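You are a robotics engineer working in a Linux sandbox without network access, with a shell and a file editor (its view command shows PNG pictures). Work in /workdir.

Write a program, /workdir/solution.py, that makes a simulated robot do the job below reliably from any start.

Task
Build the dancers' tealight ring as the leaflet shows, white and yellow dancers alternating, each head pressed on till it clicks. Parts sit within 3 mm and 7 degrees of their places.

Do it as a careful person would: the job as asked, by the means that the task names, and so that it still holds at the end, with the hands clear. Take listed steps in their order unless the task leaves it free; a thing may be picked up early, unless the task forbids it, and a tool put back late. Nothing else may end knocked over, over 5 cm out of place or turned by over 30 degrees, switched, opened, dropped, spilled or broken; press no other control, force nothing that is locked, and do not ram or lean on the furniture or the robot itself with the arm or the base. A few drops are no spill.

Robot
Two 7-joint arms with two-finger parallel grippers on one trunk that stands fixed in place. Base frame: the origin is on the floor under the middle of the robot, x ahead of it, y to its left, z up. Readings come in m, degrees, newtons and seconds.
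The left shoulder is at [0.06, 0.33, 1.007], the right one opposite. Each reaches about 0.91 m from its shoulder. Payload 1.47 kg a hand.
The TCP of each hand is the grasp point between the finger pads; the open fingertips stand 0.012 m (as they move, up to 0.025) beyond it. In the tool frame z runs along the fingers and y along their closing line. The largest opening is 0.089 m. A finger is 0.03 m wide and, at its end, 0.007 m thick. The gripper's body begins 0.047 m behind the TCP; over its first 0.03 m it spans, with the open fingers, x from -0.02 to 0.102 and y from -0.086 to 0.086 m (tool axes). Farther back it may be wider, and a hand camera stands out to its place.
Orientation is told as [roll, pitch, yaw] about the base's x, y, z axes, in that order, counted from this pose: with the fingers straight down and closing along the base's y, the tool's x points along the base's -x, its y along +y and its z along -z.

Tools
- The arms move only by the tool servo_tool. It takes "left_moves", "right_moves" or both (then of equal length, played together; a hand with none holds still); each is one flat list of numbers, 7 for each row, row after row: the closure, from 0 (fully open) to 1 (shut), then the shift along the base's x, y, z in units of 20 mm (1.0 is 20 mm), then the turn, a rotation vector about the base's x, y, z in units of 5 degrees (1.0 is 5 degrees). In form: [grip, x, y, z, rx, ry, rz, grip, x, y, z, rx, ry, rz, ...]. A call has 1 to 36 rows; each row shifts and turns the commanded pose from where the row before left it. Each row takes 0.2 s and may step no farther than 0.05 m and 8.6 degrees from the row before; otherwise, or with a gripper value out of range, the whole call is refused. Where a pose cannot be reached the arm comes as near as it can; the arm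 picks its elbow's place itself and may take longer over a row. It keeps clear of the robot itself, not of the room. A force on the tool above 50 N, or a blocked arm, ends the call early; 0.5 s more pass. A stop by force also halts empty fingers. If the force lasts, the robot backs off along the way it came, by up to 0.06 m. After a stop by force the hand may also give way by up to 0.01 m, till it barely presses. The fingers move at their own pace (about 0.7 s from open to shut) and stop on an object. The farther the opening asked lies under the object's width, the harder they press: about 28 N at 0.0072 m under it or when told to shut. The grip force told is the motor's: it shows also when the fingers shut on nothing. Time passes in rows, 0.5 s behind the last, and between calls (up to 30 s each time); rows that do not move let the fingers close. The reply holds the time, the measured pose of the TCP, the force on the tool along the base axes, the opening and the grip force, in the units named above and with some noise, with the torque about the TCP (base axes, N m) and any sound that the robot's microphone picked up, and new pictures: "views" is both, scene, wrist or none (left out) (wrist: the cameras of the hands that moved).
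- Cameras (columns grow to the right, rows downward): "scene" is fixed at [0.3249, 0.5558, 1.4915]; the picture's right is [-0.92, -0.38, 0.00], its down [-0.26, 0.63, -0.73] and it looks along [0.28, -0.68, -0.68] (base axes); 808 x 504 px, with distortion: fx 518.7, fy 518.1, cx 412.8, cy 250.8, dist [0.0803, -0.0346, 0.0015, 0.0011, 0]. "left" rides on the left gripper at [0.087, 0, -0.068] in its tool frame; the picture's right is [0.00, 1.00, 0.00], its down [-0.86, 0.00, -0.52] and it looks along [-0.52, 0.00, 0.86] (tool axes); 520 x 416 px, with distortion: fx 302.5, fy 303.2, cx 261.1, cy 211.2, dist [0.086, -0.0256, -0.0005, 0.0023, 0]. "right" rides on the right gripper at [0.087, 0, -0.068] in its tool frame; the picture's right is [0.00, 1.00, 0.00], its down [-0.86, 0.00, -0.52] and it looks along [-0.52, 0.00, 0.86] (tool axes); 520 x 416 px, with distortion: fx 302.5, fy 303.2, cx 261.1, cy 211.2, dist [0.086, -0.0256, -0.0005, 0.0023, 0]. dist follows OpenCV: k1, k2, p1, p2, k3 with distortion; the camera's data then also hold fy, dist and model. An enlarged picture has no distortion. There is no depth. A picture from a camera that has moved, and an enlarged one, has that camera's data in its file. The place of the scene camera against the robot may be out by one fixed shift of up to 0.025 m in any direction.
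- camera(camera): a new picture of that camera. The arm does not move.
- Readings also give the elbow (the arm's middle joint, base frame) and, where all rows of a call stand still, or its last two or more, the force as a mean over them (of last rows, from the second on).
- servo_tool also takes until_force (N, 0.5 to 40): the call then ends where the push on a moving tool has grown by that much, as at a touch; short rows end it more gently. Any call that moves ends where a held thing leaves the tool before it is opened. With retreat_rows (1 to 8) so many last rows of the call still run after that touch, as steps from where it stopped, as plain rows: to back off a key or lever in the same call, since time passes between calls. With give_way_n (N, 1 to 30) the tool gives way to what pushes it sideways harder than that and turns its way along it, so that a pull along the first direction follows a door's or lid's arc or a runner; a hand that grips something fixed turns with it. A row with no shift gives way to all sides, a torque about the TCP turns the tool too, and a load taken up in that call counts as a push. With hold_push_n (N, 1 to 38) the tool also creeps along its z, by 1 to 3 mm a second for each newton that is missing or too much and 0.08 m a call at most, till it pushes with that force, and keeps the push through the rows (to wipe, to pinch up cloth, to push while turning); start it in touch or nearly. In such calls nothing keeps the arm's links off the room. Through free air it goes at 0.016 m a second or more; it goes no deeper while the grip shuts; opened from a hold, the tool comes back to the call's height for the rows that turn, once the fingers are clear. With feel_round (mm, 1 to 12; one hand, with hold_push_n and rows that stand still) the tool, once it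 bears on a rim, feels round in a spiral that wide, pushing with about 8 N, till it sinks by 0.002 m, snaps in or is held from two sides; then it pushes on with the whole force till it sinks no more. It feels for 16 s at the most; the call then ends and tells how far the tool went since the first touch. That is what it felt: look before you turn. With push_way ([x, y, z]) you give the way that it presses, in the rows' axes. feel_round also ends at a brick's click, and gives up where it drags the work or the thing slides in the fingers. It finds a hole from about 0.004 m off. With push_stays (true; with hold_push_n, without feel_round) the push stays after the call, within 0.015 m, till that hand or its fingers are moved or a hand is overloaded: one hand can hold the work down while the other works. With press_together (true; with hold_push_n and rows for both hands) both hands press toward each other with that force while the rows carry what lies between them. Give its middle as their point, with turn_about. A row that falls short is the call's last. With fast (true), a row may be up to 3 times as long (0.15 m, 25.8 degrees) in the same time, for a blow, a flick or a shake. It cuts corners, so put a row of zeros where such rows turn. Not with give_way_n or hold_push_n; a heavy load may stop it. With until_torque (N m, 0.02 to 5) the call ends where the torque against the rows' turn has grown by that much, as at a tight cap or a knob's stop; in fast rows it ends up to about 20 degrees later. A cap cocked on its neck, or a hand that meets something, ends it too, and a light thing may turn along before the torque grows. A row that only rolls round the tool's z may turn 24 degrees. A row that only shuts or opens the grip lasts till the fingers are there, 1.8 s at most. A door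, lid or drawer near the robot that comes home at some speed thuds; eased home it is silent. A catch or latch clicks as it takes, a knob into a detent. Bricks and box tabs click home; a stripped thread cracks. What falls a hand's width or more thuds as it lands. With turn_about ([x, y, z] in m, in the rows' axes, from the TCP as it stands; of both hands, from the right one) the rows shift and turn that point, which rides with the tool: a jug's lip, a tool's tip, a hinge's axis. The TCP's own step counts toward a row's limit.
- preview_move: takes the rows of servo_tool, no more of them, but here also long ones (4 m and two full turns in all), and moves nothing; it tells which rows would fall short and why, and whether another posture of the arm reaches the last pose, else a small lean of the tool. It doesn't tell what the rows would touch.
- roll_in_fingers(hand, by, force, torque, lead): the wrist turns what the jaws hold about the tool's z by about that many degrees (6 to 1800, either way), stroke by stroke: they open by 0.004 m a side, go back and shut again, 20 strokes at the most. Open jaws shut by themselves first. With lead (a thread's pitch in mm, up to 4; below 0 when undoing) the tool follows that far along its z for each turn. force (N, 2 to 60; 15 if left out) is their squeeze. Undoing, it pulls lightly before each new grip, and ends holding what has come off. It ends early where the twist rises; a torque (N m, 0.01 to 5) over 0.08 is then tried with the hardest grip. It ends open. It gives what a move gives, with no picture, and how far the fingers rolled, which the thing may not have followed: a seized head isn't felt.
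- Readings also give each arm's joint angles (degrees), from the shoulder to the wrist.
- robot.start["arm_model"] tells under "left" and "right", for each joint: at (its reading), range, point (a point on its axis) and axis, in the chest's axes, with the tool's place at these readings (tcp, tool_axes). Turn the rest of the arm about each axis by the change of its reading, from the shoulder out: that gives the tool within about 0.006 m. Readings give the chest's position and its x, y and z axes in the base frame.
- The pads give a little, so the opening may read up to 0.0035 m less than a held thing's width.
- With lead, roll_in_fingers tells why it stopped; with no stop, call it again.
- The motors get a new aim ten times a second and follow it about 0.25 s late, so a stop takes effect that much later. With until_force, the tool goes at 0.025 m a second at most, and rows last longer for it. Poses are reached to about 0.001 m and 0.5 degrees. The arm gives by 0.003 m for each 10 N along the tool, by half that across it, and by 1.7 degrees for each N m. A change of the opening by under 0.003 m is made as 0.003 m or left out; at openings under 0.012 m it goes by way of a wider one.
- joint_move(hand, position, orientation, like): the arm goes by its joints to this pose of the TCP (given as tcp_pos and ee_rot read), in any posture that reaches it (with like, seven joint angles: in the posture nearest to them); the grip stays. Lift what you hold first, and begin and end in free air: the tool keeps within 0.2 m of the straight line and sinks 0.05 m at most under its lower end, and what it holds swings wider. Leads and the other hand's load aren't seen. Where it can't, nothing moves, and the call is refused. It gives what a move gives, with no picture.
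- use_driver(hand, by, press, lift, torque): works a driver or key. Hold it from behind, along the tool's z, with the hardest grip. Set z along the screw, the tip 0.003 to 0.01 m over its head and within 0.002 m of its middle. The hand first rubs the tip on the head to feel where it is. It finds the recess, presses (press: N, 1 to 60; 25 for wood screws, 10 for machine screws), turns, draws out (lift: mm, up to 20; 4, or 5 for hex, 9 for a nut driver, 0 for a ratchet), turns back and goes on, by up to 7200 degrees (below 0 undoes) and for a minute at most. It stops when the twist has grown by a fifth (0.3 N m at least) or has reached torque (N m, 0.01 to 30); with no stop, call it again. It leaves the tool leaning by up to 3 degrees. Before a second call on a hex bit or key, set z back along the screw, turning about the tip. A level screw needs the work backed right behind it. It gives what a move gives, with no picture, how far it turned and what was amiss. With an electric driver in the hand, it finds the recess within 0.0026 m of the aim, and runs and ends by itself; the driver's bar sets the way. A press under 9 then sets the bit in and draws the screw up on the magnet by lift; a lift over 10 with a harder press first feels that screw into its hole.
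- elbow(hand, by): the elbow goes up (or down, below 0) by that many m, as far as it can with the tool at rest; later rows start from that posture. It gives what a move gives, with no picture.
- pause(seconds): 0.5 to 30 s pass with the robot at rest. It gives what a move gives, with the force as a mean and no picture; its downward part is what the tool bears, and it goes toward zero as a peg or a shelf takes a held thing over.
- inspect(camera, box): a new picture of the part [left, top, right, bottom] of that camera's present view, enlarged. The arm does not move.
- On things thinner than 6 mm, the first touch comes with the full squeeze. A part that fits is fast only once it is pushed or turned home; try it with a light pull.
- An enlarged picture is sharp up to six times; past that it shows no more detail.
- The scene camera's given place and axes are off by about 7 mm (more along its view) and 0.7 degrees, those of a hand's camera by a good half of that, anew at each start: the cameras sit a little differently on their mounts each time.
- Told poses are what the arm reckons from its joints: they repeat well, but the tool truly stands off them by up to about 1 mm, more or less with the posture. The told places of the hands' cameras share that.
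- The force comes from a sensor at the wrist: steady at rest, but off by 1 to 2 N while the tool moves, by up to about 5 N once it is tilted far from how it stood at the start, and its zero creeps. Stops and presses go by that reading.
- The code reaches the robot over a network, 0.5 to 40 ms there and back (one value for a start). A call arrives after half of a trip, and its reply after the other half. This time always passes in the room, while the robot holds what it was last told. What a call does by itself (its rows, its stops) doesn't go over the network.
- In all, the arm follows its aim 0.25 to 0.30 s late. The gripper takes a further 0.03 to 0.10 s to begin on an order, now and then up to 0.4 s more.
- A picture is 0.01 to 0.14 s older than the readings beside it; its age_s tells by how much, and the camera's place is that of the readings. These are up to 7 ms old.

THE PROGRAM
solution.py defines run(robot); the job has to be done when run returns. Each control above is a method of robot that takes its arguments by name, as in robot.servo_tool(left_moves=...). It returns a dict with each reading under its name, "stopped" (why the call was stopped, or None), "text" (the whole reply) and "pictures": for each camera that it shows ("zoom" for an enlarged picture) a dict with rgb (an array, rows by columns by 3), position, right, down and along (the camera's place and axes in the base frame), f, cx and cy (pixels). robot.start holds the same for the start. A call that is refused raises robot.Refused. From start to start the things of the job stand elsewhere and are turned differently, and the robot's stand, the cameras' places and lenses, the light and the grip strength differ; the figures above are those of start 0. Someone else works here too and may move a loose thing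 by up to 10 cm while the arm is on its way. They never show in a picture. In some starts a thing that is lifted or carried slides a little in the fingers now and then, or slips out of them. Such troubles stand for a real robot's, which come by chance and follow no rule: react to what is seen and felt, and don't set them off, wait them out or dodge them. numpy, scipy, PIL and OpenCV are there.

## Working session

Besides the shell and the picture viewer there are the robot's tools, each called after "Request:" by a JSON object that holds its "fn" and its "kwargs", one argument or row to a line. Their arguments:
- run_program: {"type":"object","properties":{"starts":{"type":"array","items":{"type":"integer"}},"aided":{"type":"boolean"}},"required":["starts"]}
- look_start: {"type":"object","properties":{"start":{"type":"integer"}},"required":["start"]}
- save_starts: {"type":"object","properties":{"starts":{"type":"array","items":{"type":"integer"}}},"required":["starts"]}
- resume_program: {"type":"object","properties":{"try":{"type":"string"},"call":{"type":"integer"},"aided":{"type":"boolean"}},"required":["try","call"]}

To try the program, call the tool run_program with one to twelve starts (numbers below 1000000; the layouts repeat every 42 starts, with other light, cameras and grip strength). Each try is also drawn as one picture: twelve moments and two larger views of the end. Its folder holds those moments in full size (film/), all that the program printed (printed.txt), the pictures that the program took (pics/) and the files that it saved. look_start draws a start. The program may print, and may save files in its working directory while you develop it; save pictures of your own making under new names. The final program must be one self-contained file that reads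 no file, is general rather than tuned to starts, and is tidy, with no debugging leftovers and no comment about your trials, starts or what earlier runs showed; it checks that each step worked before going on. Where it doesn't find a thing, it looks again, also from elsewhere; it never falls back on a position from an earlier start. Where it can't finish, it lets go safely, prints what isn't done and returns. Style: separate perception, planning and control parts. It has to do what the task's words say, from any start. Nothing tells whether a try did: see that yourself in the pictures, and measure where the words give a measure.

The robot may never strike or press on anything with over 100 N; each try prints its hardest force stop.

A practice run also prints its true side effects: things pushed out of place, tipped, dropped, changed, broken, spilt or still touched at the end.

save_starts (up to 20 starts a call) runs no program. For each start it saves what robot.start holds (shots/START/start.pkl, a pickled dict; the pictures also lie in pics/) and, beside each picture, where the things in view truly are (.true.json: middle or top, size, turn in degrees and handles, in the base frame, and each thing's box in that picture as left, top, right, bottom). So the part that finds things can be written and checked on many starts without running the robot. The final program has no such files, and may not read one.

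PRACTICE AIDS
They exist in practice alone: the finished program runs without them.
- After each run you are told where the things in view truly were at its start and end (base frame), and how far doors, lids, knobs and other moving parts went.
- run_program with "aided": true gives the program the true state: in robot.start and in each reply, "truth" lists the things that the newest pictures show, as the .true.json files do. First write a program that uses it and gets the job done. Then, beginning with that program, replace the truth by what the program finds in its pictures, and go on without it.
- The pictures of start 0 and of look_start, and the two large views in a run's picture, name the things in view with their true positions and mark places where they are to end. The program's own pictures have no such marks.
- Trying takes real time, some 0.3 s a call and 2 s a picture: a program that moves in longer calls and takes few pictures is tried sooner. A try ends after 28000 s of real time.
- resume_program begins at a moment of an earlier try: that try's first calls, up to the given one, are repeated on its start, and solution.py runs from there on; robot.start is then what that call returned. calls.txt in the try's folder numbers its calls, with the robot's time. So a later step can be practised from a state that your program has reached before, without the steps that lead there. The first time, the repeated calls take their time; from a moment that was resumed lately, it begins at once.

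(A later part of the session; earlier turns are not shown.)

```bash
cd /workdir && cat src/e_scene.py src/d_survey.py
```

```text
class Scene:
    """All that is known of the table, of the ring so far and of the loose parts."""

    def __init__(self, views):
        self.table = Table(views)
        self.leaflet = best_of([fitted_level(LEAFLET, views, pose, 18 * MM) for pose
                                in large_candidates(LEAFLET, views, self.table, 12 * MM)], FOUND)
        self.disc = None
        self.filled, self.loose = [], []

    def at_seat(self, seat):
        return Thing(seat.shape, self.disc.pose @ seat.pose)

    def seated(self):
        return [self.at_seat(seat) for seat in self.filled]

    def things(self, but=None):
        things = [self.leaflet, self.disc, *self.seated(), *self.loose]
        return [thing for thing in things if thing is not None and thing is not but]

    def empty_seats(self):
        return [seat for seat in SEATS if seat not in self.filled]

    def is_shaded(self, seat):
        """Whether a later part covers a seat in the ring's middle."""
        return any(not self.needed(shape) for shape in {HOLDER: (TEALIGHT, TUBE), TEALIGHT: (TUBE,)}
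                   .get(seat.shape, ()))

    def needed(self, shape):
        return sum(seat.shape is shape for seat in self.empty_seats())

    def find_disc(self, views):
        """Looks for the disc with all that is on it: first where it was, then all over the table."""
        whole = Assembly(self.filled)
        found = self.disc and best_of([fitted_level(whole, views, self.disc.pose, 6 * MM)], SURE)
        if not found:
            poses = large_candidates(DISC, views, self.table, 6 * MM)
            if any(seat in SLOTS for seat in self.filled):
                turned = [pose @ Pose(rot=turn(UP, yaw)) for pose in poses[:1] for yaw in range(0, 360, 5)]
                poses = sorted(turned, key=lambda pose: -judged(whole, views, pose, 3 * MM).score)[:4]
            poses += [self.disc.pose] if self.disc else []
            found = best_of([fitted_level(whole, views, pose, 9 * MM) for pose in poses], FOUND)
        if not found:
            raise Trouble("the disc is not in sight")
        self.disc = Thing(DISC, found.pose, found.score)

    def follow_disc(self, views):
        """Fits the disc anew where it was last seen."""
        found = fitted_level(Assembly(self.filled), views, self.disc.pose, 4 * MM)
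        if found.score < FOUND:
            raise Trouble("the disc is not where it was")
        self.disc = Thing(DISC, found.pose, found.score)

    def seen_at_seat(self, seat, views, firm=False):
        """Fits the part at a seat; if firm, it is known to stand upright and fully home."""
        part = self.at_seat(seat)
        others = [self.disc] + [self.at_seat(other) for other in self.filled
                                if other not in (seat, seat.base) or seat.shape is TEALIGHT and other is RECESS]
        views = [view.among(others) for view in views]
        shift, twist = ((1.5 * MM, 1.5 * MM, 0.2 * MM), (0.3, 0.3, 3)) if firm else (2 * MM, 3)
        return refined(seat.shape, views, part.pose, shift, twist)

    def sought(self, shape, views, low, high, toppled):
        """Candidates for the loose parts of one kind."""
        count = self.needed(shape)
        poses = placed(shape, shape.standing(), (TABLE, MAT))
        if toppled:
            rots = shape.standing() if shape is HEAD else shape.toppled()
            poses = placed(shape, rots, (TABLE, MAT, TABLE + DISC.height))
        hiding = [thing.cloud[::11] for thing in (self.leaflet, *self.seated()) if thing]
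        views = [view.behind(hiding) for view in views]
        found = find_parts(shape, views, low, high, poses, count) if count else []
        return [part for part in found if self.table.top[map_cells(part.middle)]]

    def list_loose(self, parts):
        """Keeps the best of the candidates that claim the same room."""
        self.loose = []
        for part in sorted(parts, key=lambda part: -part.score - 0.15 * (part.lean < 20)):
            if all(apart(part.middle, other.middle) > 0.35 * (part.shape.width + other.shape.width)
                   for other in (*self.loose, *self.seated())):
                self.loose.append(part)

    def studied(self, part, views):
        """A loose part as close pictures show it, standing, leaning or toppled."""
        shape = part.shape
        views = [view.among(self.things(but=part)) for view in views]
        floors = self.table.floors(part.middle, shape.width / 2)
        if apart(part.middle, self.disc.middle) < DISC.width / 2 + shape.height / 2:
            floors.append(TABLE + DISC.height)
        fit = find_again(part, views, floors, shape.standing(), 7 * MM)
        if fit.score < (0.6 if isinstance(shape, Dancer) else 0.78) or fit.lean > 8 or shape is HEAD:
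            rots = shape.toppled() + (shape.leaning() if shape is not HEAD else [])
            other = find_again(part, views, floors, rots, 10 * MM)
            fit = max(fit, other, key=lambda thing: thing.score + 0.04 * (thing.lean < 20))
        return fit

    def confirmed(self, part, pose, view):
        """The pose of a part that is about to be taken, from one more picture."""
        views = [view.among(self.things(but=part))]
        twist = 0.05 if isinstance(part.shape, Round) else (0.2, 0.2, 0.7)
        seen = refined(part.shape, views, pose, (2 * MM, 2 * MM, 0.2 * MM), twist)
        if seen.score < FOUND:
            raise Trouble(f"the {part.shape.name} is not where it was")
        return seen.pose

    def aim(self, seat, view, held):
        """Where a seat is now, going by the disc or by the part that guides into the seat."""
        views = [view.behind([held.cloud[::5]])]
        self.follow_disc(views)
        if seat.base is None:
            views = [views[0].among([part for part in self.seated() if part.shape is not TUBE])]
            return fitted_level(DISC, views, self.disc.pose, 1.5 * MM).pose @ seat.pose
        pose, base = self.at_seat(seat).pose, self.seen_at_seat(seat.base, views, firm=True)
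        shift = base.pose.to_world(seat.base.pose.to_local(seat.pose.pos)) - pose.pos
        return pose.shifted(at_height(shift, 0)) if base.score > FOUND else pose

    def holds(self, seat, views, least=0.8 * FOUND):
        """Whether the pictures show a seat's part in its place, and in no other pose much better."""
        firm, free = (self.seen_at_seat(seat, views, firm) for firm in (True, False))
        off = min(apart(fit.middle, self.at_seat(seat).middle) for fit in (firm, free))
        return firm.score > max(least, free.score - 0.2) and off < 2.5 * MM

    def replace(self, part, by=None):
        self.loose = [other for other in self.loose if other is not part] + ([by] if by else [])


def squared(pose, shape):
    """A part's pose in the tool's frame once the pads have centred it between them."""
    if shape is DISC:
        return pose
    middle = pose.to_world(shape.middle)
    if isinstance(shape, Dancer) and abs(pose.rot[1, 1]) > 0.7:
        rot = swing_onto(pose.rot[:, 1], Y_AXIS * np.sign(pose.rot[1, 1]))
    elif isinstance(shape, Dancer):
        rot = swing_onto(pose.rot[:, 1], unit(pose.rot[:, 1] * (1, 0, 1)))
    else:
        rot = swing_onto(pose.axis, unit(pose.axis * (1, 0, 1)))
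    return pose.turned(rot, middle).shifted(-Y_AXIS * middle[1])


def in_hand(part, view):
    """Fits a held part in the picture of the hand that holds it; it may have slid down."""
    views, axes = [view.between_fingers()], view.tool.rot
    slides = np.arange(2, 20, 0.7)[:, None] * MM * unit(axes[:, 1] * axes[2, 1] - UP)
    slide = slides[agreement(part.shape, views, part.pose, slides, 0.6 * MM).argmax()]
    kept, slid = (refined(part.shape, views, pose, (0.7 * MM, 0.3 * MM, 0.5 * MM), (0.1, 0.7, 0.1),
                          reach=2 * MM, axes=axes) for pose in (part.pose, part.pose.shifted(slide)))
    return slid if slid.score > kept.score + 0.06 else kept


CELL = 2 * MM
MAP_LOW, MAP_HIGH = np.array([0.0, -0.9]), np.array([1.3, 0.9])
MAP = level_grid(MAP_LOW, MAP_HIGH, CELL)
FOUND, SURE = 0.35, 0.5
HOLE_DARKNESS = 0.15


def map_cells(points):
    cells = np.clip((points[..., :2] - MAP_LOW) / CELL + 0.5, 0, np.subtract(MAP.shape[:2], 1))
    return cells[..., 0].astype(np.intp), cells[..., 1].astype(np.intp)


def learn_table_tint(views):
    """The table is the greenest large area in a camera's pictures."""
    eye = views[0].eye
    points = level_grid((0.5, -0.45), (0.9, 0.6), 5 * MM).reshape(-1, 3) + UP * TABLE
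    tints = np.vstack([tint[seen] for tint, seen in (view.tints(points) for view in views)])
    usual = np.median(tints[tints[:, 0] < np.percentile(tints[:, 0], 30)], axis=0)
    for _ in range(4):
        usual = np.median(tints[np.linalg.norm(tints - usual, axis=1) < 0.03], axis=0)
    eye.table_tint = eye.table_tint + usual


def tidied(mask, operation, size):
    kernel = cv2.getStructuringElement(cv2.MORPH_ELLIPSE, (int(size / CELL) | 1,) * 2)
    return cv2.morphologyEx(mask.astype(np.uint8), operation, kernel)


def hulls(mask, least_area, merged=False):
    """Fills the convex outline of each large patch of a mask, or of all of them together."""
    patches = [patch for patch in cv2.findContours(mask, cv2.RETR_EXTERNAL, cv2.CHAIN_APPROX_SIMPLE)[0]
               if cv2.contourArea(patch) * CELL ** 2 > least_area]
    filled = np.zeros_like(mask)
    for patch in [np.vstack(patches)] if merged and patches else patches:
        cv2.fillConvexPoly(filled, cv2.convexHull(patch), 1)
    return filled > 0


def is_racked(part):
    return isinstance(part.shape, Dancer) and part.lean < 20 and part.pose.pos[2] < MAT + 4 * MM


class Table:
    """The table top, its mats, the rack's rails and the wall, mapped by their colours."""

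    def __init__(self, views):
        votes = np.zeros((4, *MAP.shape[:2]))
        for view in views:
            tints, seen = view.tints(MAP + UP * (TABLE + MAT) / 2)
            red, blue = tints[..., 0], tints[..., 1]
            wooden = (red > 0.18) & (red < 0.48) & (blue < -0.17)
            votes += seen & np.array([seen, (abs(red) < 0.03) & (abs(blue) < 0.03), wooden,
                                      wooden & (red < 0.3) & (blue > -0.32)])
        bare, wooden, pale = votes[1:] > 0.45 * votes[0]
        self.top = hulls(tidied(bare, cv2.MORPH_OPEN, 10 * MM), 0.003, merged=True)
        if not self.top.any():
            raise Trouble("the table is not in sight")
        self.low, self.high = MAP[self.top].min(axis=0), MAP[self.top].max(axis=0)
        wooden = tidied(wooden & self.top, cv2.MORPH_CLOSE, 6 * MM)
        mats = tidied(tidied(wooden, cv2.MORPH_OPEN, 60 * MM), cv2.MORPH_DILATE, 24 * MM) & wooden
        mats = tidied(tidied(mats, cv2.MORPH_CLOSE, 40 * MM), cv2.MORPH_OPEN, 26 * MM) > 0
        rails = tidied(tidied(pale & mats, cv2.MORPH_OPEN, 22 * MM), cv2.MORPH_CLOSE, 36 * MM) > 0
        labels = cv2.connectedComponents(mats.astype(np.uint8))[1]
        rack = MAP[(labels == np.bincount(labels[rails & mats], minlength=1).argmax()) & self.top]
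        self.rack = at_height((rack.min(axis=0) + rack.max(axis=0)) / 2, MAT)
        self.ground = np.select([MAP[..., 1] < self.low[1] + 4 * MM, mats, self.top],
                                [3.0, MAT, TABLE], TABLE - 0.02).astype(np.float32)

    def add_rails(self, parts):
        """The rack's rails run under the rows of dancers that stand in it."""
        racked = [part.pose for part in parts if is_racked(part) and apart(part.middle, self.rack) < 0.13]
        patch = box_skin((-23 * MM, -22 * MM, 0), (23 * MM, 22 * MM, 0), 0.05)
        for a, b in itertools.product(racked, repeat=2):
            if abs(a.to_local(b.pos)[0]) < 0.012:
                rows, columns = map_cells(np.vstack([a.to_world(patch), b.to_world(patch)]))
                corners = np.column_stack([columns, rows]).astype(np.int32)
                cv2.fillConvexPoly(self.ground, cv2.convexHull(corners), RAIL)

    def floors(self, point, radius):
        """The heights on which a thing near this point may rest."""
        around = point + np.vstack([ring(radius, 0, 12)[0], np.zeros(3)])
        heights = np.unique(self.ground[map_cells(around)])
        return [TABLE, MAT] + [float(z) for z in heights if MAT + MM < z < CLUTTER]


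def placed(shape, rots, floors):
    return [shape.resting(rot).shifted(UP * floor) for rot in rots for floor in floors]


def levelled(pose):
    return Pose(at_height(pose.pos, TABLE), turn(UP, bearing(pose.rot[:, 0])))


def large_candidates(shape, views, table, step):
    """Rough places for the disc or the leaflet, which stand level on the table."""
    shifts = level_grid(table.low, table.high + (0.1, 0, 0), step).reshape(-1, 3)
    trials = [(pose, shifts) for pose in placed(shape, shape.standing(), [TABLE])]
    return [thing.pose for thing in searched(shape, views, trials, step, 3)]


def fitted_level(shape, views, pose, reach):
    """Fits a large thing that stands level on the table."""
    fit = refined(shape, views, pose, (reach, reach, reach / 6), (0.1, 0.1, 4), reach)
    return judged(shape, views, levelled(fit.pose), slack=reach / 6)


def best_of(things, least):
    return max((thing for thing in things if thing.score > least), key=lambda thing: thing.score,
               default=None)


def find_parts(shape, views, low, high, poses, count):
    """Candidates for a loose part in a rectangle of the table, the likeliest first."""
    step = 2.5 * MM if shape is HEAD else 4 * MM
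    trials = likely_trials(shape, views, poses, level_grid(low, high, step), step)
    fits = [refined(shape, views, thing.pose, 4 * MM, 1 if shape is HEAD else 5, reach=step)
            for thing in searched(shape, views, trials, step, 3 * count + 9) if thing.score > 0.4 * FOUND]
    return distinct([fit for fit in fits if fit.score > FOUND], count + 3, 0.7 * shape.width)


def find_again(thing, views, floors, rots, radius):
    """The best fit near where a thing was thought to be, in any of the given attitudes."""
    shape, step = thing.shape, max(1.5 * MM, radius / 15)
    shifts = level_grid(thing.middle - radius, thing.middle + radius, step).reshape(-1, 3)
    rough = [hit for pose in placed(shape, rots, floors)
             for hit in searched(shape, views, [(pose, shifts)], step, 1)]
    rough = sorted(rough, key=lambda hit: -hit.score)[:6] + [thing]
    return best_of([refined(shape, views, hit.pose, 3 * MM, 8, reach=1.2 * step) for hit in rough], -1)


def calibrate(views, disc):
    """Fits a camera's seat on its hand to views of the disc from all round; gives the disc."""
    eye = views[0].eye

    def disc_pose(numbers):
        return Pose(disc.pose.pos + at_height(numbers[6:8], 0), spin(UP * numbers[8]) @ disc.pose.rot)

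    def mount(numbers):
        return Pose(numbers[:3], spin(numbers[3:6]))

    def cameras(numbers):
        back = disc_pose(numbers).inverse()
        return [back @ view.tool @ view.on_tool @ mount(numbers) for view in views]

    def misfit(numbers):
        shown = [view.pixels(camera.to_local(DISC.middle))
                 for view, camera in zip(views, cameras(numbers))]
        return np.append(np.subtract(shown, middles) / 2, numbers / spreads)

    shifts = level_grid((-0.05, -0.05), (0.05, 0.05), 2.5 * MM).reshape(-1, 3)
    middles = [view.project(disc.middle + shifts[agreement(DISC, [view], disc.pose, shifts, 2 * MM).argmax()])
               for view in views]
    spreads = np.array([4 * MM, 4 * MM, 7 * MM, 0.01, 0.01, 0.01, 0.02, 0.02, 0.05])
    rough = least_squares(misfit, np.zeros(len(spreads)), x_scale=spreads, loss="soft_l1").x
    numbers = align(DISC, views, cameras, spreads, np.geomspace(5 * MM, 0.4 * MM, 10), rough)
    eye.mount = mount(numbers)
    fits = [judged(DISC, [view], disc_pose(numbers)) for view in views]
    if len(fits) < 3 or min(fit.score for fit in fits) < FOUND:
        eye.mount = Pose()
        raise Trouble("the pictures of the disc do not agree")
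    return fits[-1]


def hole_darkness(view, head, end):
    """How much darker than its rim the middle of one end of a head looks."""
    inner, outer = (np.vstack([ring(radius * MM, HEAD.height * end, 24)[0] for radius in radii])
                    for radii in ((0.7, 1.4, 2.1), (4.4, 5.0)))
    pixels = [view.project(head.pose.to_world(points)) for points in (inner, outer)]
    middle, rim = (np.percentile(view.sample(spot[None]).sum(axis=2), 25) for spot in pixels)
    return 1 - middle / max(rim, 1)


def with_hole_known(head, views):
    """The head with its foot at the hole's end, or None if the views show neither end."""
    signs = [0.0, 0.0]
    for end, outward in enumerate((-head.pose.axis, head.pose.axis)):
        slants = [angle_between(outward, view.pose.pos - head.middle) for view in views]
        if min(slants) < 65:
            signs[end] = hole_darkness(views[np.argmin(slants)], head, end) - HOLE_DARKNESS
    if not any(signs):
        return None
    if signs[0] > signs[1]:
        return head
    return Thing(HEAD, head.pose.turned(turn(head.pose.rot[:, 0], 180), head.middle), head.score)
```

```bash
cd /workdir && cat src/c_view.py; cat tail.py; cat dv.py; cat dbuild.sh; cat tr.sh lg.sh
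```

```text
# ======================================================================================
# Perception: shapes are laid over the hands' pictures and moved till their edges agree.
# ======================================================================================

class Eye:
    """What is learnt of a hand's camera: how it sits and how it shows the table's colour."""

    def __init__(self):
        self.mount = Pose()
        self.table_tint = np.zeros(2)


class View:
    """One picture with its lens, and the hand that took it."""

    def __init__(self, picture, eye, tool, opening):
        axes = np.array([picture[name] for name in ("right", "down", "along")], float).T
        told = Pose(picture["position"], Rotation.from_matrix(axes).as_matrix())
        self.eye, self.tool, self.on_tool = eye, tool, tool.inverse() @ told
        self.rgb = np.asarray(picture["rgb"], np.float32)
        self.focal = np.array([picture["f"], picture.get("fy", picture["f"])])
        self.centre = np.array([picture["cx"], picture["cy"]])
        self.bend = np.array(picture.get("dist", np.zeros(5)), float)
        self.fields, self.others = {}, []
        self.free = np.ones(self.rgb.shape[:2], np.uint8)
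        for low, high in finger_boxes(opening):
            self.cover(self.tool.to_world(box_skin(low - MM, high + MM, 0.02)))

    @property
    def pose(self):
        return self.tool @ self.on_tool @ self.eye.mount

    def cover(self, points):
        """Rules out the part of the picture that a convex body hides."""
        local = self.pose.to_local(points)
        local = local[local[:, 2] > 15 * MM]
        if len(local) > 2:
            hull = cv2.convexHull(np.rint(self.pixels(local)).astype(np.int32))
            cv2.fillConvexPoly(self.free, hull, 0)
            cv2.polylines(self.free, [hull], True, 0, 2 + int(2 * MM * self.scale(points.mean(axis=0))))

    def behind(self, clouds):
        view = copy.copy(self)
        view.free = self.free.copy()
        for cloud in clouds:
            view.cover(cloud)
        return view

    def among(self, things):
        """The view for fitting something that these things may partly hide."""
        view = copy.copy(self)
        view.others = things
        return view

    def unhidden(self, local):
        return ~hidden(self.pose.to_world(local), self.pose.pos, self.others)

    def from_hand(self, tool):
        """The same lens on the hand in another pose, for working out where things will show."""
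        view = copy.copy(self)
        view.tool = tool
        return view

    def between_fingers(self):
        """The view for what its own hand holds, which the fingers do not hide."""
        view = copy.copy(self)
        view.free = np.ones_like(self.free)
        return view

    def pixels(self, local):
        depth = np.maximum(local[..., 2], 1e-3)
        x, y = local[..., 0] / depth, local[..., 1] / depth
        if self.bend.any():
            k1, k2, p1, p2 = self.bend[:4]
            square = np.minimum(x * x + y * y, 2.0)
            gain = 1 + square * (k1 + k2 * square)
            x, y = (x * gain + 2 * p1 * x * y + p2 * (square + 2 * x * x),
                    y * gain + 2 * p2 * x * y + p1 * (square + 2 * y * y))
        return np.stack([x, y], axis=-1) * self.focal + self.centre

    def project(self, points):
        return self.pixels(self.pose.to_local(points))

    def cells(self, pixels):
        """The nearest rows and columns, and which of the pixels are in plain sight."""
        height, width = self.free.shape
        columns = np.clip(pixels[..., 0] + 0.5, 0, width - 1).astype(np.intp)
        rows = np.clip(pixels[..., 1] + 0.5, 0, height - 1).astype(np.intp)
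        inside = (columns > 1) & (columns < width - 2) & (rows > 1) & (rows < height - 2)
        return rows, columns, inside & (self.free[rows, columns] > 0)

    def scale(self, point):
        """Pixels to the metre at a point."""
        return self.focal[0] / max(self.pose.to_local(point)[2], 0.05)

    def sample(self, pixels):
        pixels = pixels.astype(np.float32)
        return cv2.remap(self.rgb, pixels[..., 0], pixels[..., 1], cv2.INTER_CUBIC,
                         borderMode=cv2.BORDER_REPLICATE)

    def tints(self, points):
        """The colour at the points, measured against the table's, and which are in sight."""
        if "tint" not in self.fields:
            light = np.log(cv2.GaussianBlur(self.rgb, (0, 0), 1.0) + 4)
            self.fields["tint"] = light[..., ::2] - light[..., 1:2]
        rows, columns, seen = self.cells(self.project(points))
        return self.fields["tint"][rows, columns] - self.eye.table_tint, seen

    def grain(self, blur):
        """How the lines run near each pixel: their normal's doubled angle as a complex number."""
        blur = max(0.7, round(blur * 2) / 2)
        if blur not in self.fields:
            light = cv2.GaussianBlur(np.log(self.rgb + 25), (0, 0), 0.4 + 0.25 * blur)
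            dx, dy = (cv2.Scharr(light, cv2.CV_32F, *order) / 32 for order in ((1, 0), (0, 1)))
            xx, yy, xy = (cv2.GaussianBlur((a * b).sum(axis=2), (0, 0), blur)
                          for a, b in ((dx, dx), (dy, dy), (dx, dy)))
            self.fields[blur] = (xx - yy + 2j * xy) / (xx + yy + 4e-4 / (1 + blur))
        return self.fields[blur]

    def lines_at(self, local, ways):
        """The pixels of points on lines, in the camera's frame, and the lines' normals there."""
        pixels = self.pixels(local)
        along = unit(self.pixels(local + 1e-4 * ways) - pixels)
        return pixels, along[:, ::-1] * (-1, 1)

    def edge_offsets(self, pixels, normals, reach):
        """How far along each normal the likeliest edge lies, and where there is one."""
        steps = np.arange(-np.ceil(reach) - 1.5, np.ceil(reach) + 1.6, 0.5)
        track = pixels[:, None] + steps[:, None] * normals[:, None]
        sideways = normals[:, None, ::-1] * (-1, 1)
        colours = sum(self.sample(track + k * sideways) for k in (-1.2, 0, 1.2)) / 3
        slope = np.linalg.norm(colours[:, 2:] - colours[:, :-2], axis=2)
        before, here, after = slope[:, :-2], slope[:, 1:-1], slope[:, 2:]
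        steps = steps[2:-2]
        worth = np.sqrt(here) * np.exp(-(steps / reach) ** 2 / 2)
        worth[(here <= before) | (here < after) | (here < 3)] = 0
        best = np.arange(len(pixels)), worth.argmax(axis=1)
        curve = np.minimum(before[best] - 2 * here[best] + after[best], -1e-6)
        offsets = steps[best[1]] + np.clip((before[best] - after[best]) / curve, -1, 1) / 4
        return offsets, (worth[best] > 0) & self.cells(pixels)[2]


def agreement(shape, views, pose, shifts, slack, most=400):
    """For each shift of a pose, how well the shape's edges run along lines in the pictures.

    1 is a perfect match and 0 is chance, as are lines that all run one way. slack is how far
    off an edge may lie.
    """
    total, weight = np.zeros(len(shifts)), np.zeros(len(shifts))
    central = pose.shifted(shifts.mean(axis=0))
    for view in views:
        camera = view.pose
        on_camera = camera.inverse() @ central
        points, ways = shape.edges(central.to_local(camera.pos))
        keep = np.linspace(0, len(points) - 1, min(most, len(points))).astype(int)
        local = on_camera.to_world(points[keep])
        _, normals = view.lines_at(local, ways[keep] @ on_camera.rot.T)
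        moves = (shifts - shifts.mean(axis=0)) @ camera.rot
        rows, columns, seen = view.cells(view.pixels(local + moves[:, None]))
        seen &= view.unhidden(local)
        field = view.grain(slack * view.scale(central.to_world(shape.middle)))
        found, wanted = field[rows, columns], (normals[:, 0] - 1j * normals[:, 1]) ** 2
        usual = (wanted * seen).sum(axis=1) / np.maximum(seen.sum(axis=1), 1)
        total += (found * (wanted - usual[:, None]) * seen).real.mean(axis=1)
        weight += seen.mean(axis=1) * (1 - np.abs(usual) ** 2)
    return total / np.maximum(weight + 0.05, 0.5)


def coloured(shape, views, pose, shifts):
    """For each shift of a pose, the share of the shape's spots that have the right colour."""
    right, count = np.zeros((2, len(shape.tints), len(shifts)))
    central = pose.shifted(shifts.mean(axis=0))
    for view in views:
        for k, spots in enumerate(shape.spots(central.to_local(view.pose.pos))):
            tints, seen = view.tints(pose.to_world(spots) + shifts[:, None])
            seen &= ~hidden(central.to_world(spots), view.pose.pos, view.others)
            right[k] += (shape.has_colour(tints, k) & seen).sum(axis=1)
            count[k] += seen.sum(axis=1)
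    shares = right / np.maximum(count, 4)
    shares[1:][count[1:] < 4] = 1
    return shares.min(axis=0)


NO_SHIFT = np.zeros((1, 3))


def judged(shape, views, pose, slack=0.5 * MM):
    """The thing at a pose, scored by its edges; the wrong colour lowers the score."""
    edges = agreement(shape, views, pose, NO_SHIFT, slack)[0]
    colour = coloured(shape, views, pose, NO_SHIFT)[0]
    return Thing(shape, pose, float(edges * min(1.0, colour / 0.5)))


def align(shape, views, cameras, spreads, reaches, start=0.0):
    """Finds the numbers that lay a shape's edges best on the pictures' edges.

    cameras(numbers) gives each view's camera in the shape's frame. spreads tells how far
    each number may stray from zero, and reaches how far edges are sought in each round.
    """
    spreads = np.asarray(spreads, float)
    loose = np.diag(spreads)[spreads > 0]
    state = (start * np.ones(len(spreads)))[spreads > 0] / spreads[spreads > 0]
    for reach in reaches:
        now = cameras(state @ loose)
        nudged = [cameras((state + 1e-3 * step) @ loose) for step in np.eye(len(loose))]
        slopes, gaps, bounds = [], [], []
        for k, view in enumerate(views):
            points, ways = shape.edges(now[k].pos)
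            pixels, normals = view.lines_at(now[k].to_local(points), ways @ now[k].rot)
            span = np.clip(reach * view.focal[0] / np.linalg.norm(now[k].pos - shape.middle), 1.5, 25)
            offsets, found = view.edge_offsets(pixels, normals, span)
            found &= view.unhidden(now[k].to_local(points))
            moved = np.array([view.pixels(other[k].to_local(points)) for other in nudged])
            slopes.append(((moved - pixels) * normals).sum(axis=2).T[found] / 1e-3)
            gaps.append(offsets[found])
            bounds.append(np.full(found.sum(), span / 4))
        slopes, gaps, bounds = map(np.concatenate, (slopes, gaps, bounds))
        step = np.zeros(len(state))
        for widen in (4, 2, 1, 1, 1):
            weights = 0.25 / ((widen * bounds) ** 2 + (gaps - slopes @ step) ** 2)
            step = np.linalg.solve(slopes.T * weights @ slopes + np.eye(len(state)),
                                   slopes.T @ (weights * gaps) - state)
        state += step
    return state @ loose


def refined(shape, views, pose, shift, twist, reach=3 * MM, axes=np.eye(3)):
    """Fits a thing's pose; shift and twist bound the change along and about the axes.

    Its size is left a little loose, so that blurred edges are not taken for nearness.
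    """
    middle = pose.to_world(shape.middle)

    def changed(numbers):
        return pose.turned(spin(axes @ numbers[3:6]), middle).shifted(axes @ numbers[:3])

    def cameras(numbers):
        back = changed(numbers).inverse()
        return [back @ place.shifted((place.pos - middle) * numbers[6]) for place in places]

    places = [view.pose for view in views]
    spreads = [*(np.ones(3) * shift), *np.radians(np.ones(3) * twist), 0.3 * MM / shape.width]
    reaches = np.geomspace(reach, 0.5 * MM, 6).tolist() + [0.5 * MM]
    return judged(shape, views, changed(align(shape, views, cameras, spreads, reaches)))


def level_grid(low, high, step):
    xs, ys = np.meshgrid(np.arange(low[0], high[0], step), np.arange(low[1], high[1], step),
                         indexing="ij")
    return np.stack([xs, ys, np.zeros_like(xs)], axis=-1)


def searched(shape, views, trials, step, count):
    """The best places, well apart, for a shape; each trial is a pose with shifts to try."""
    found = []
    for pose, shifts in trials:
        tiles = (shifts - shifts.min(axis=0, initial=np.inf)) // (30 * step) @ (1, 1000, 0)
        for tile in (shifts[tiles == number] for number in np.unique(tiles)):
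            centre = pose.to_world(shape.middle) + tile.mean(axis=0)
            near = [view for view in views if angle_between(view.pose.axis, centre - view.pose.pos) < 55]
            tile = tile[coloured(shape, near, pose, tile) > 0.35]
            if len(tile):
                scores = agreement(shape, near, pose, tile, 0.5 * step, most=70)
                found += [Thing(shape, pose.shifted(tile[k]), scores[k]) for k in np.argsort(-scores)[:12]]
    return distinct(found, count, 4 * step)


def likely_trials(shape, views, poses, grid, step):
    """Each pose with those shifts of a level grid where the pictures show the shape's colour."""
    @functools.lru_cache(maxsize=None)
    def layer(level):
        right, count = np.zeros((2, *grid.shape[:2]))
        for view in views:
            tints, seen = view.tints(grid + UP * level * step)
            right += seen & shape.has_colour(tints, 0)
            count += seen
        return right / np.maximum(count, 1)

    for pose in poses:
        cells = np.rint(pose.to_world(shape.spots(pose.to_local(UP * 10))[0]) / step).astype(int)
        share = np.mean([np.roll(layer(z), (-x, -y), axis=(0, 1)) for x, y, z in cells], axis=0)
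        yield pose, grid[share > 0.3]


def distinct(things, count, gap):
    """The best few things that lie at least a gap apart."""
    kept, middles = [], np.empty((0, 3))
    for thing in sorted(things, key=lambda thing: -thing.score):
        if len(kept) == count:
            break
        if not (np.linalg.norm((middles - thing.middle)[:, :2], axis=1) < gap).any():
            kept.append(thing)
            middles = np.vstack([middles, thing.middle])
    return kept


# ---------------------------------------------------------------- development only
import pickle, time, sys, traceback, os
_LOG = open("log.txt", "w")
_REC = []
_ST = {"n": 0, "truth": {}, "job": None, "clock": 0, "t0": time.time()}
_NAMES = {'slotted disc': [DISC], 'dancer': [WHITE, YELLOW], 'brass holder': [HOLDER], 'battery tealight': [TEALIGHT], 'clear tube shade': [TUBE], 'bead head': [HEAD]}
_SHAPES = {s.name: s for s in (DISC, LEAFLET, HOLDER, TEALIGHT, TUBE, HEAD, WHITE, YELLOW)}
np.set_printoptions(precision=4, suppress=True, linewidth=200)


def LOG(*a):
    print(f"[{_ST['n']:3d} {_ST['clock']:6.1f}]", *a, file=_LOG, flush=True)


def _pk(t):
    return None if t is None else (t.shape.name, t.pose.pos, t.pose.rot, t.score)


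def _up(t):
    return None if t is None else Thing(_SHAPES[t[0]], Pose(t[1], t[2]), t[3])


def _err(t):
    if t is None:
        return "None"
    c = t.pose.to_world(UP * (0.0225 if t.shape is TEALIGHT else t.shape.height / 2))
    tr = [q for q in _ST["truth"].values() if t.shape in _NAMES.get(q["name"], [])] if _ST["truth"] else []
    s = f"{t.shape.name} {np.round(c, 4)} lean {t.lean:.1f} yaw {bearing(t.pose.rot[:, 0]):.1f} sc {t.score:.2f}"
    if tr:
        q = min(tr, key=lambda q: np.linalg.norm(c - q["centre"]))
        s += f" | err {np.round((c - q['centre']) * 1e3, 1)} tilt {q['tilt']} yaw {q['yaw']}"
    return s


def _state(job):
    sc = job.scene
    d = {"eyes": [(a.eye.mount.pos, a.eye.mount.rot, a.eye.table_tint, 0) for a in job.arms],
         "closure": [a.closure for a in job.arms],
         "held": [a.held and (_pk(a.held.part), a.held.width) for a in job.arms],
         "job": {k: v for k, v in vars(job).items() if isinstance(v, (int, bool, float, str))},
         "lost": job.lost and job.lost.name,
         "clicked": [SEATS.index(s) for s in job.clicked],
         "unpressed": [SEATS.index(s) for s in job.unpressed]}
    if sc is not None:
        d.update(leaflet=_pk(sc.leaflet), disc=_pk(sc.disc), loose=[_pk(t) for t in sc.loose],
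                 filled=[SEATS.index(s) for s in sc.filled])
    return d


def _restore(job, d, table):
    for a, (p, r, t, _), c, h in zip(job.arms, d["eyes"], d["closure"], d["held"]):
        a.eye.mount, a.eye.table_tint, a.closure = Pose(p, r), t, c
        a.held = h and Held(_up(h[0]), h[1])
    vars(job).update(d["job"])
    job.lost = d["lost"] and _SHAPES[d["lost"]]
    job.unpressed = [SEATS[k] for k in d["unpressed"]]
    job.clicked = {SEATS[k] for k in d.get("clicked", [])}
    sc = job.scene = Scene.__new__(Scene)
    sc.table = Table.__new__(Table)
    vars(sc.table).update(table)
    sc.leaflet, sc.disc, sc.loose = _up(d["leaflet"]), _up(d["disc"]), [_up(t) for t in d["loose"]]
    sc.filled = [SEATS[k] for k in d["filled"]]
    job.planner = Planner(sc, job.arms)


class _Robot:
    def __init__(self, robot):
        self._r, self.start, self.Refused = robot, dict(robot.start), robot.Refused

    def __getattr__(self, name):
        def call(**kw):
            _ST["n"] += 1
            try:
                r = getattr(self._r, name)(**kw)
            except self.Refused as e:
                LOG("REFUSED", name, e, {k: v if isinstance(v, str) else np.round(v, 3) for k, v in kw.items()}, [np.round(a.angles) for a in _ST["job"].arms])
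                raise
            _ST["clock"] = r.get("clock", _ST["clock"])
            if r.get("pictures") and r.get("truth"):
                tr = r["truth"]["things"] if isinstance(r["truth"], dict) else r["truth"]
                _ST["truth"] = dict(enumerate(tr))
            h = kw.get("hand") or kw.get("camera") or ("left" if "left_moves" in kw else "right")
            if name not in ("camera", "inspect"):
                mv = kw.get(h + "_moves")
                what = f"{len(mv)//7}r g{mv[0]:.2f} d{np.round(np.array(mv[1:4])*len(mv)/7*20,1)}" if mv else ""
                opt = {k: v for k, v in kw.items() if k in ("until_force", "hold_push_n", "feel_round", "give_way_n")}
                LOG("    .", name[:5], h[0], what, opt or "", "->", np.array(r[h + "_tcp_pos"]), "F", np.array(r[h + "_wrist_force"]),
                    "w", r[h + "_gripper_width"], (r.get("stopped") or "")[:70], r.get("heard") or "")
            return r
        return call


def _wrap(owner, name, show):
    f = getattr(owner, name) if not isinstance(owner, dict) else owner[name]

    def g(*a, **k):
        t = time.process_time()
        try:
            r = f(*a, **k)
        except Trouble as e:
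            LOG(name, "TROUBLE", e)
            raise
        LOG(name, show(r, *a), f"({time.process_time() - t:.1f}s)")
        return r
    if isinstance(owner, dict):
        owner[name] = g
    else:
        setattr(owner, name, g)


def _ap(a):
    return f"[{np.round(a.tool.pos, 3)} tilt {angle_between(a.tool.axis, -UP):.0f} cam {bearing(a.tool.rot[:, 0]):.0f} c{a.cost:.0f}]"


def _tr(r, *a):
    return r and f"{r.arm.hand} grip {np.round(r.grip.tool.pos * 1e3)} pitch {np.degrees(np.arcsin(r.grip.tool.rot[2, 0])):.0f} open {r.opening:.3f} {_ap(r.pick)} {_ap(r.put)}"


_wrap(Scene, "find_disc", lambda r, s, *a: _err(s.disc) + " ; " + _err(s.leaflet))
_wrap(Scene, "follow_disc", lambda r, s, *a: _err(s.disc))
_wrap(Scene, "list_loose", lambda r, s, *a: "".join("\n        " + _err(t).split(" |")[0] for t in s.loose))
_wrap(Scene, "studied", lambda r, *a: _err(r))
_wrap(Scene, "seen_at_seat", lambda r, *a: _err(r))
_wrap(Scene, "confirmed", lambda r, s, p, *a: _err(Thing(p.shape, r)))
_wrap(Scene, "holds", lambda r, *a: r)
_wrap(globals(), "in_hand", lambda r, p, v, *a: _err(r) + f" change {np.round((r.pose.pos - p.pose.pos) @ v.tool.rot * 1e3, 1)}")
_wrap(globals(), "calibrate", lambda r, v, *a: f"{len(v)} views {_err(r)} mount {v[0].eye.mount.pos * 1e3} {turn_between(np.eye(3), v[0].eye.mount.rot)}")
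_wrap(globals(), "with_hole_known", lambda r, h, v: f"{r and round(r.lean)} " + str([[(round(a), round(float(hole_darkness(w, h, e)), 2)) for w in v for a in [angle_between(h.pose.axis * (2 * e - 1), w.pose.pos - h.middle)] if a < 70] for e in (0, 1)]))
_wrap(Planner, "transfer", _tr)
_wrap(Planner, "shifting", _tr)
_wrap(Planner, "disc_place", lambda r, *a: r)
_wrap(Planner, "two_lookouts", lambda r, *a: r[0].hand)
_wrap(Planner, "pressing", lambda r, *a: r[0].hand + _ap(r[1]))
_look = Arm.look


def _look2(self, *a, **k):
    v = _look(self, *a, **k)
    job = _ST["job"]
    _REC.append(dict(n=_ST["n"], hand=self.hand, tool=(v.tool.pos, v.tool.rot), opening=self.opening, tag=(lambda f: f.f_back.f_code.co_name if f.f_code.co_name == "looks" else f.f_code.co_name)(sys._getframe(1)),
                     state=_state(job), truth=list(_ST["truth"].values())))
    LOG("    look", _REC[-1]["tag"])
    return v


Arm.look = _look2
_step = Job.step
_STATES = {}


def _step2(self):
    if self.acquainted:
        _STATES[_ST["n"]] = _state(self)
        LOG("==== STEP filled", len(self.scene.filled), "real", round(time.time() - _ST["t0"]))
        if STOP_AT is not None and len(self.scene.filled) >= STOP_AT and not self.unpressed:
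            return False
    try:
        return _step(self)
    except Trouble as e:
        LOG("!!!! TROUBLE", e, "@", "/".join(f.name for f in traceback.extract_tb(e.__traceback__)[2:] if f.name != "g"))
        if self.setbacks >= MAX_SETBACKS:
            raise SystemExit
        raise


Job.step = _step2
_insert = Job.insert
_DICE = {}
_print = print


def print(*a, **k):
    if "file" in k or not str(a[0]).startswith("Setback"):
        _print(*a, **k)


def _insert2(self, arm, seat, approach):
    k = SEATS.index(seat)
    if "rng" not in _DICE:
        _DICE["rng"] = np.random.default_rng(int(abs(self.arms[0].robot.start["left_tcp_pos"][0]) * 1e4) + SEED)
        _DICE["todo"] = {int(_DICE["rng"].choice(g)) for g in DROPS}
    if k in _DICE["todo"]:
        _DICE["todo"].discard(k)
        rng = _DICE["rng"]
        self.travel(arm, Stand(arm.pose, arm.angles))
        f = rng.uniform(0.05, 0.95)
        angles = arm.angles + f * (approach.hover.angles - arm.angles)
        pose = arm.kinematics.chain(angles)[0].shifted(UP * 0.01)
        pose = Pose(pose.pos, turn(heading(rng.uniform(0, 360)), rng.uniform(0, TILT)) @ pose.rot)
        arm.swing(Stand(pose, angles))
        LOG("DEV DROP", seat.shape.name, "at", round(f, 2), arm.load().middle)
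        arm.open_to(arm.opening + 0.012)
        raise Trouble(f"DEV dropped {seat.shape.name}", seat.shape)
    return _insert(self, arm, seat, approach)


Job.insert = _insert2


def run(robot):
    rb = _Robot(robot)
    old = None
    if RESUME:
        old = pickle.load(open(f"/workdir/runs/{RESUME[0]}/rec.pkl", "rb"))
        for k in ("arm_model", "pictures"):
            rb.start[k] = old["start"][k]
        _ST["n"] = RESUME[1]
    job = _ST["job"] = Job(rb)
    if old:
        _restore(job, old["states"][RESUME[1]], old["table"])
    try:
        job.work()
    except SystemExit:
        pass
    except BaseException:
        LOG(traceback.format_exc())
        print(traceback.format_exc()[-200:])
    finally:
        LOG("END real", round(time.time() - _ST["t0"]))
        print("filled", job.scene and len(job.scene.filled), "calls", _ST["n"], "clock", _ST["clock"], "real", round(time.time() - _ST["t0"]))
        pickle.dump(dict(looks=_REC, states=_STATES, table=job.scene and vars(job.scene.table),
                         start={k: v for k, v in rb.start.items() if k != "pictures"} | {"pictures": {h: rb.start["pictures"][h] for h in ("left", "right")}}), open("rec.pkl", "wb"))
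from dev import *
import time
exec(''.join(open(f).read() for f in sorted(glob.glob('/workdir/src/[a-z]_*.py'))))
def view_of(f,eye,opening=WIDEST):
    p=pic(f);told=Pose(p['position'],Rotation.from_matrix(np.array([p['right'],p['down'],p['along']]).T).as_matrix())
    return View(p,eye,told@CAMERA.inverse(),opening)
def overlay(v,things,scale=2,colour=(0,255,0)):
    im=draw(v,[],scale=scale)
    for t in things:
        P=t.pose.to_world(t.shape.edges(t.pose.to_local(v.pose.pos))[0]);P=P[v.pose.to_local(P)[:,2]>.02];draw(v,P,colour,scale,im)
    return im
SH={'slotted disc':DISC,'dancer':WHITE,'brass holder':HOLDER,'battery tealight':TEALIGHT,'clear tube shade':TUBE,'bead head':HEAD}
def true_thing(t):
    s=SH[t['name']];R=turn(UP,t['yaw']+(30 if s is DISC else 0));c=np.array(t['centre'])
    return Thing(s,Pose(at_height(c,t['foot_top_z'][0] if t['tilt']<45 else c[2]-.0095),R))
_SHAPES = {s.name: s for s in (DISC, LEAFLET, HOLDER, TEALIGHT, TUBE, HEAD, WHITE, YELLOW)}
def up(t): return None if t is None else Thing(_SHAPES[t[0]], Pose(t[1], t[2]), t[3])
class Run:
    def __init__(s,name):
        s.dir='/workdir/runs/'+name;s.d=pickle.load(open(s.dir+'/rec.pkl','rb'));s.looks={l['n']:l for l in s.d['looks']}
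        s.files=sorted((f for f in glob.glob(s.dir+'/pics/*.png') if not os.path.basename(f).startswith('000_')),key=lambda f:int(os.path.basename(f).split('_')[0]));s.files=s.files[len(s.files)-len(s.looks):]
    def eye(s,hand,n=None):
        st=s.looks[n or max(s.looks)]['state'];p,r,t,b=st['eyes'][hand=='right'];e=Eye();e.mount=Pose(p,r);e.table_tint=t;return e
    def view(s,n,eye=None):
        l=s.looks[n];f=[s.files[sorted(s.looks).index(n)]]
        return View(pic(f[0]),eye or s.eye(l['hand']),Pose(*l['tool']),l['opening'])
    def tagged(s,tag,hand=None): return [n for n,l in s.looks.items() if l['tag']==tag and hand in(None,l['hand'])]
    def scene(s,n):
        d=s.looks[n]['state'];sc=Scene.__new__(Scene);sc.table=Table.__new__(Table);vars(sc.table).update(s.d['table'])
        sc.leaflet,sc.disc,sc.loose=up(d['leaflet']),up(d['disc']),[up(t) for t in d['loose']];sc.filled=[SEATS[k] for k in d['filled']];return sc
    def load(s,n):
        l=s.looks[n];h=l['state']['held'][l['hand']=='right'];t=up(h[0]);return Thing(t.shape,Pose(*l['tool'])@t.pose)
    def truth(s,n,name=None): return [t for t in s.looks[n]['truth'] if name in(None,t['name'])]
class FakeRobot:
    def __init__(s,start): s.start=start
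def job_at(R,n,state=None):
    """A job in the state of look n, arms at home."""
    st=dict(R.d['start']);job=Job(FakeRobot(st));job.scene=R.scene(n)
    for a in job.arms: a.eye=R.eye(a.hand);a.angles=a.home.angles;a.pose=a.home.pose
    job.planner=Planner(job.scene,job.arms);return job
def ap(a): return f"[{np.round(a.tool.pos, 3)} tilt {angle_between(a.tool.axis, -UP):.0f} cam {bearing(a.tool.rot[:, 0]):.0f} c{a.cost:.0f} lean {angle_between(a.part.axis,UP):.0f} z {a.part.pos[2]:.4f}]"
def trs(r): return r and f"{r.arm.hand} grip {np.round(r.grip.tool.pos * 1e3)} w{r.grip.width*1e3:.0f} pitch {np.degrees(np.arcsin(r.grip.tool.rot[2, 0])):.0f} open {r.opening:.3f} {ap(r.pick)} {ap(r.put)}"
# dbuild.sh [stop_at] [try call]
cd /workdir; cat src/[a-z]_*.py tail.py > solution.py
echo "MAX_SETBACKS = ${MS:-4}" >> solution.py; echo "STOP_AT = ${1:-None}" >> solution.py
if [ -n "$2" ]; then echo "RESUME = ('$2', $3)" >> solution.py; else echo "RESUME = None" >> solution.py; fi
echo "DROPS, SEED, TILT = ${DROPS:-[]}, ${SEED:-0}, ${TILT:-15}" >> solution.py
python lint.py solution.py
# tr.sh run [before] : troubles with context
grep -v "    look " runs/$1/log.txt | grep -B${2:-6} "!!!! \|Traceback\|Error" | cut -c1-${3:-170} | sed 's/  */ /g'
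# lg.sh run from to : calls from..to
awk -v a=$2 -v b=$3 '/^\[/{n=substr($0,2,3)+0} n>=a&&n<=b' runs/$1/log.txt | grep -v "    look " | cut -c1-${4:-170} | sed 's/  */ /g'
```

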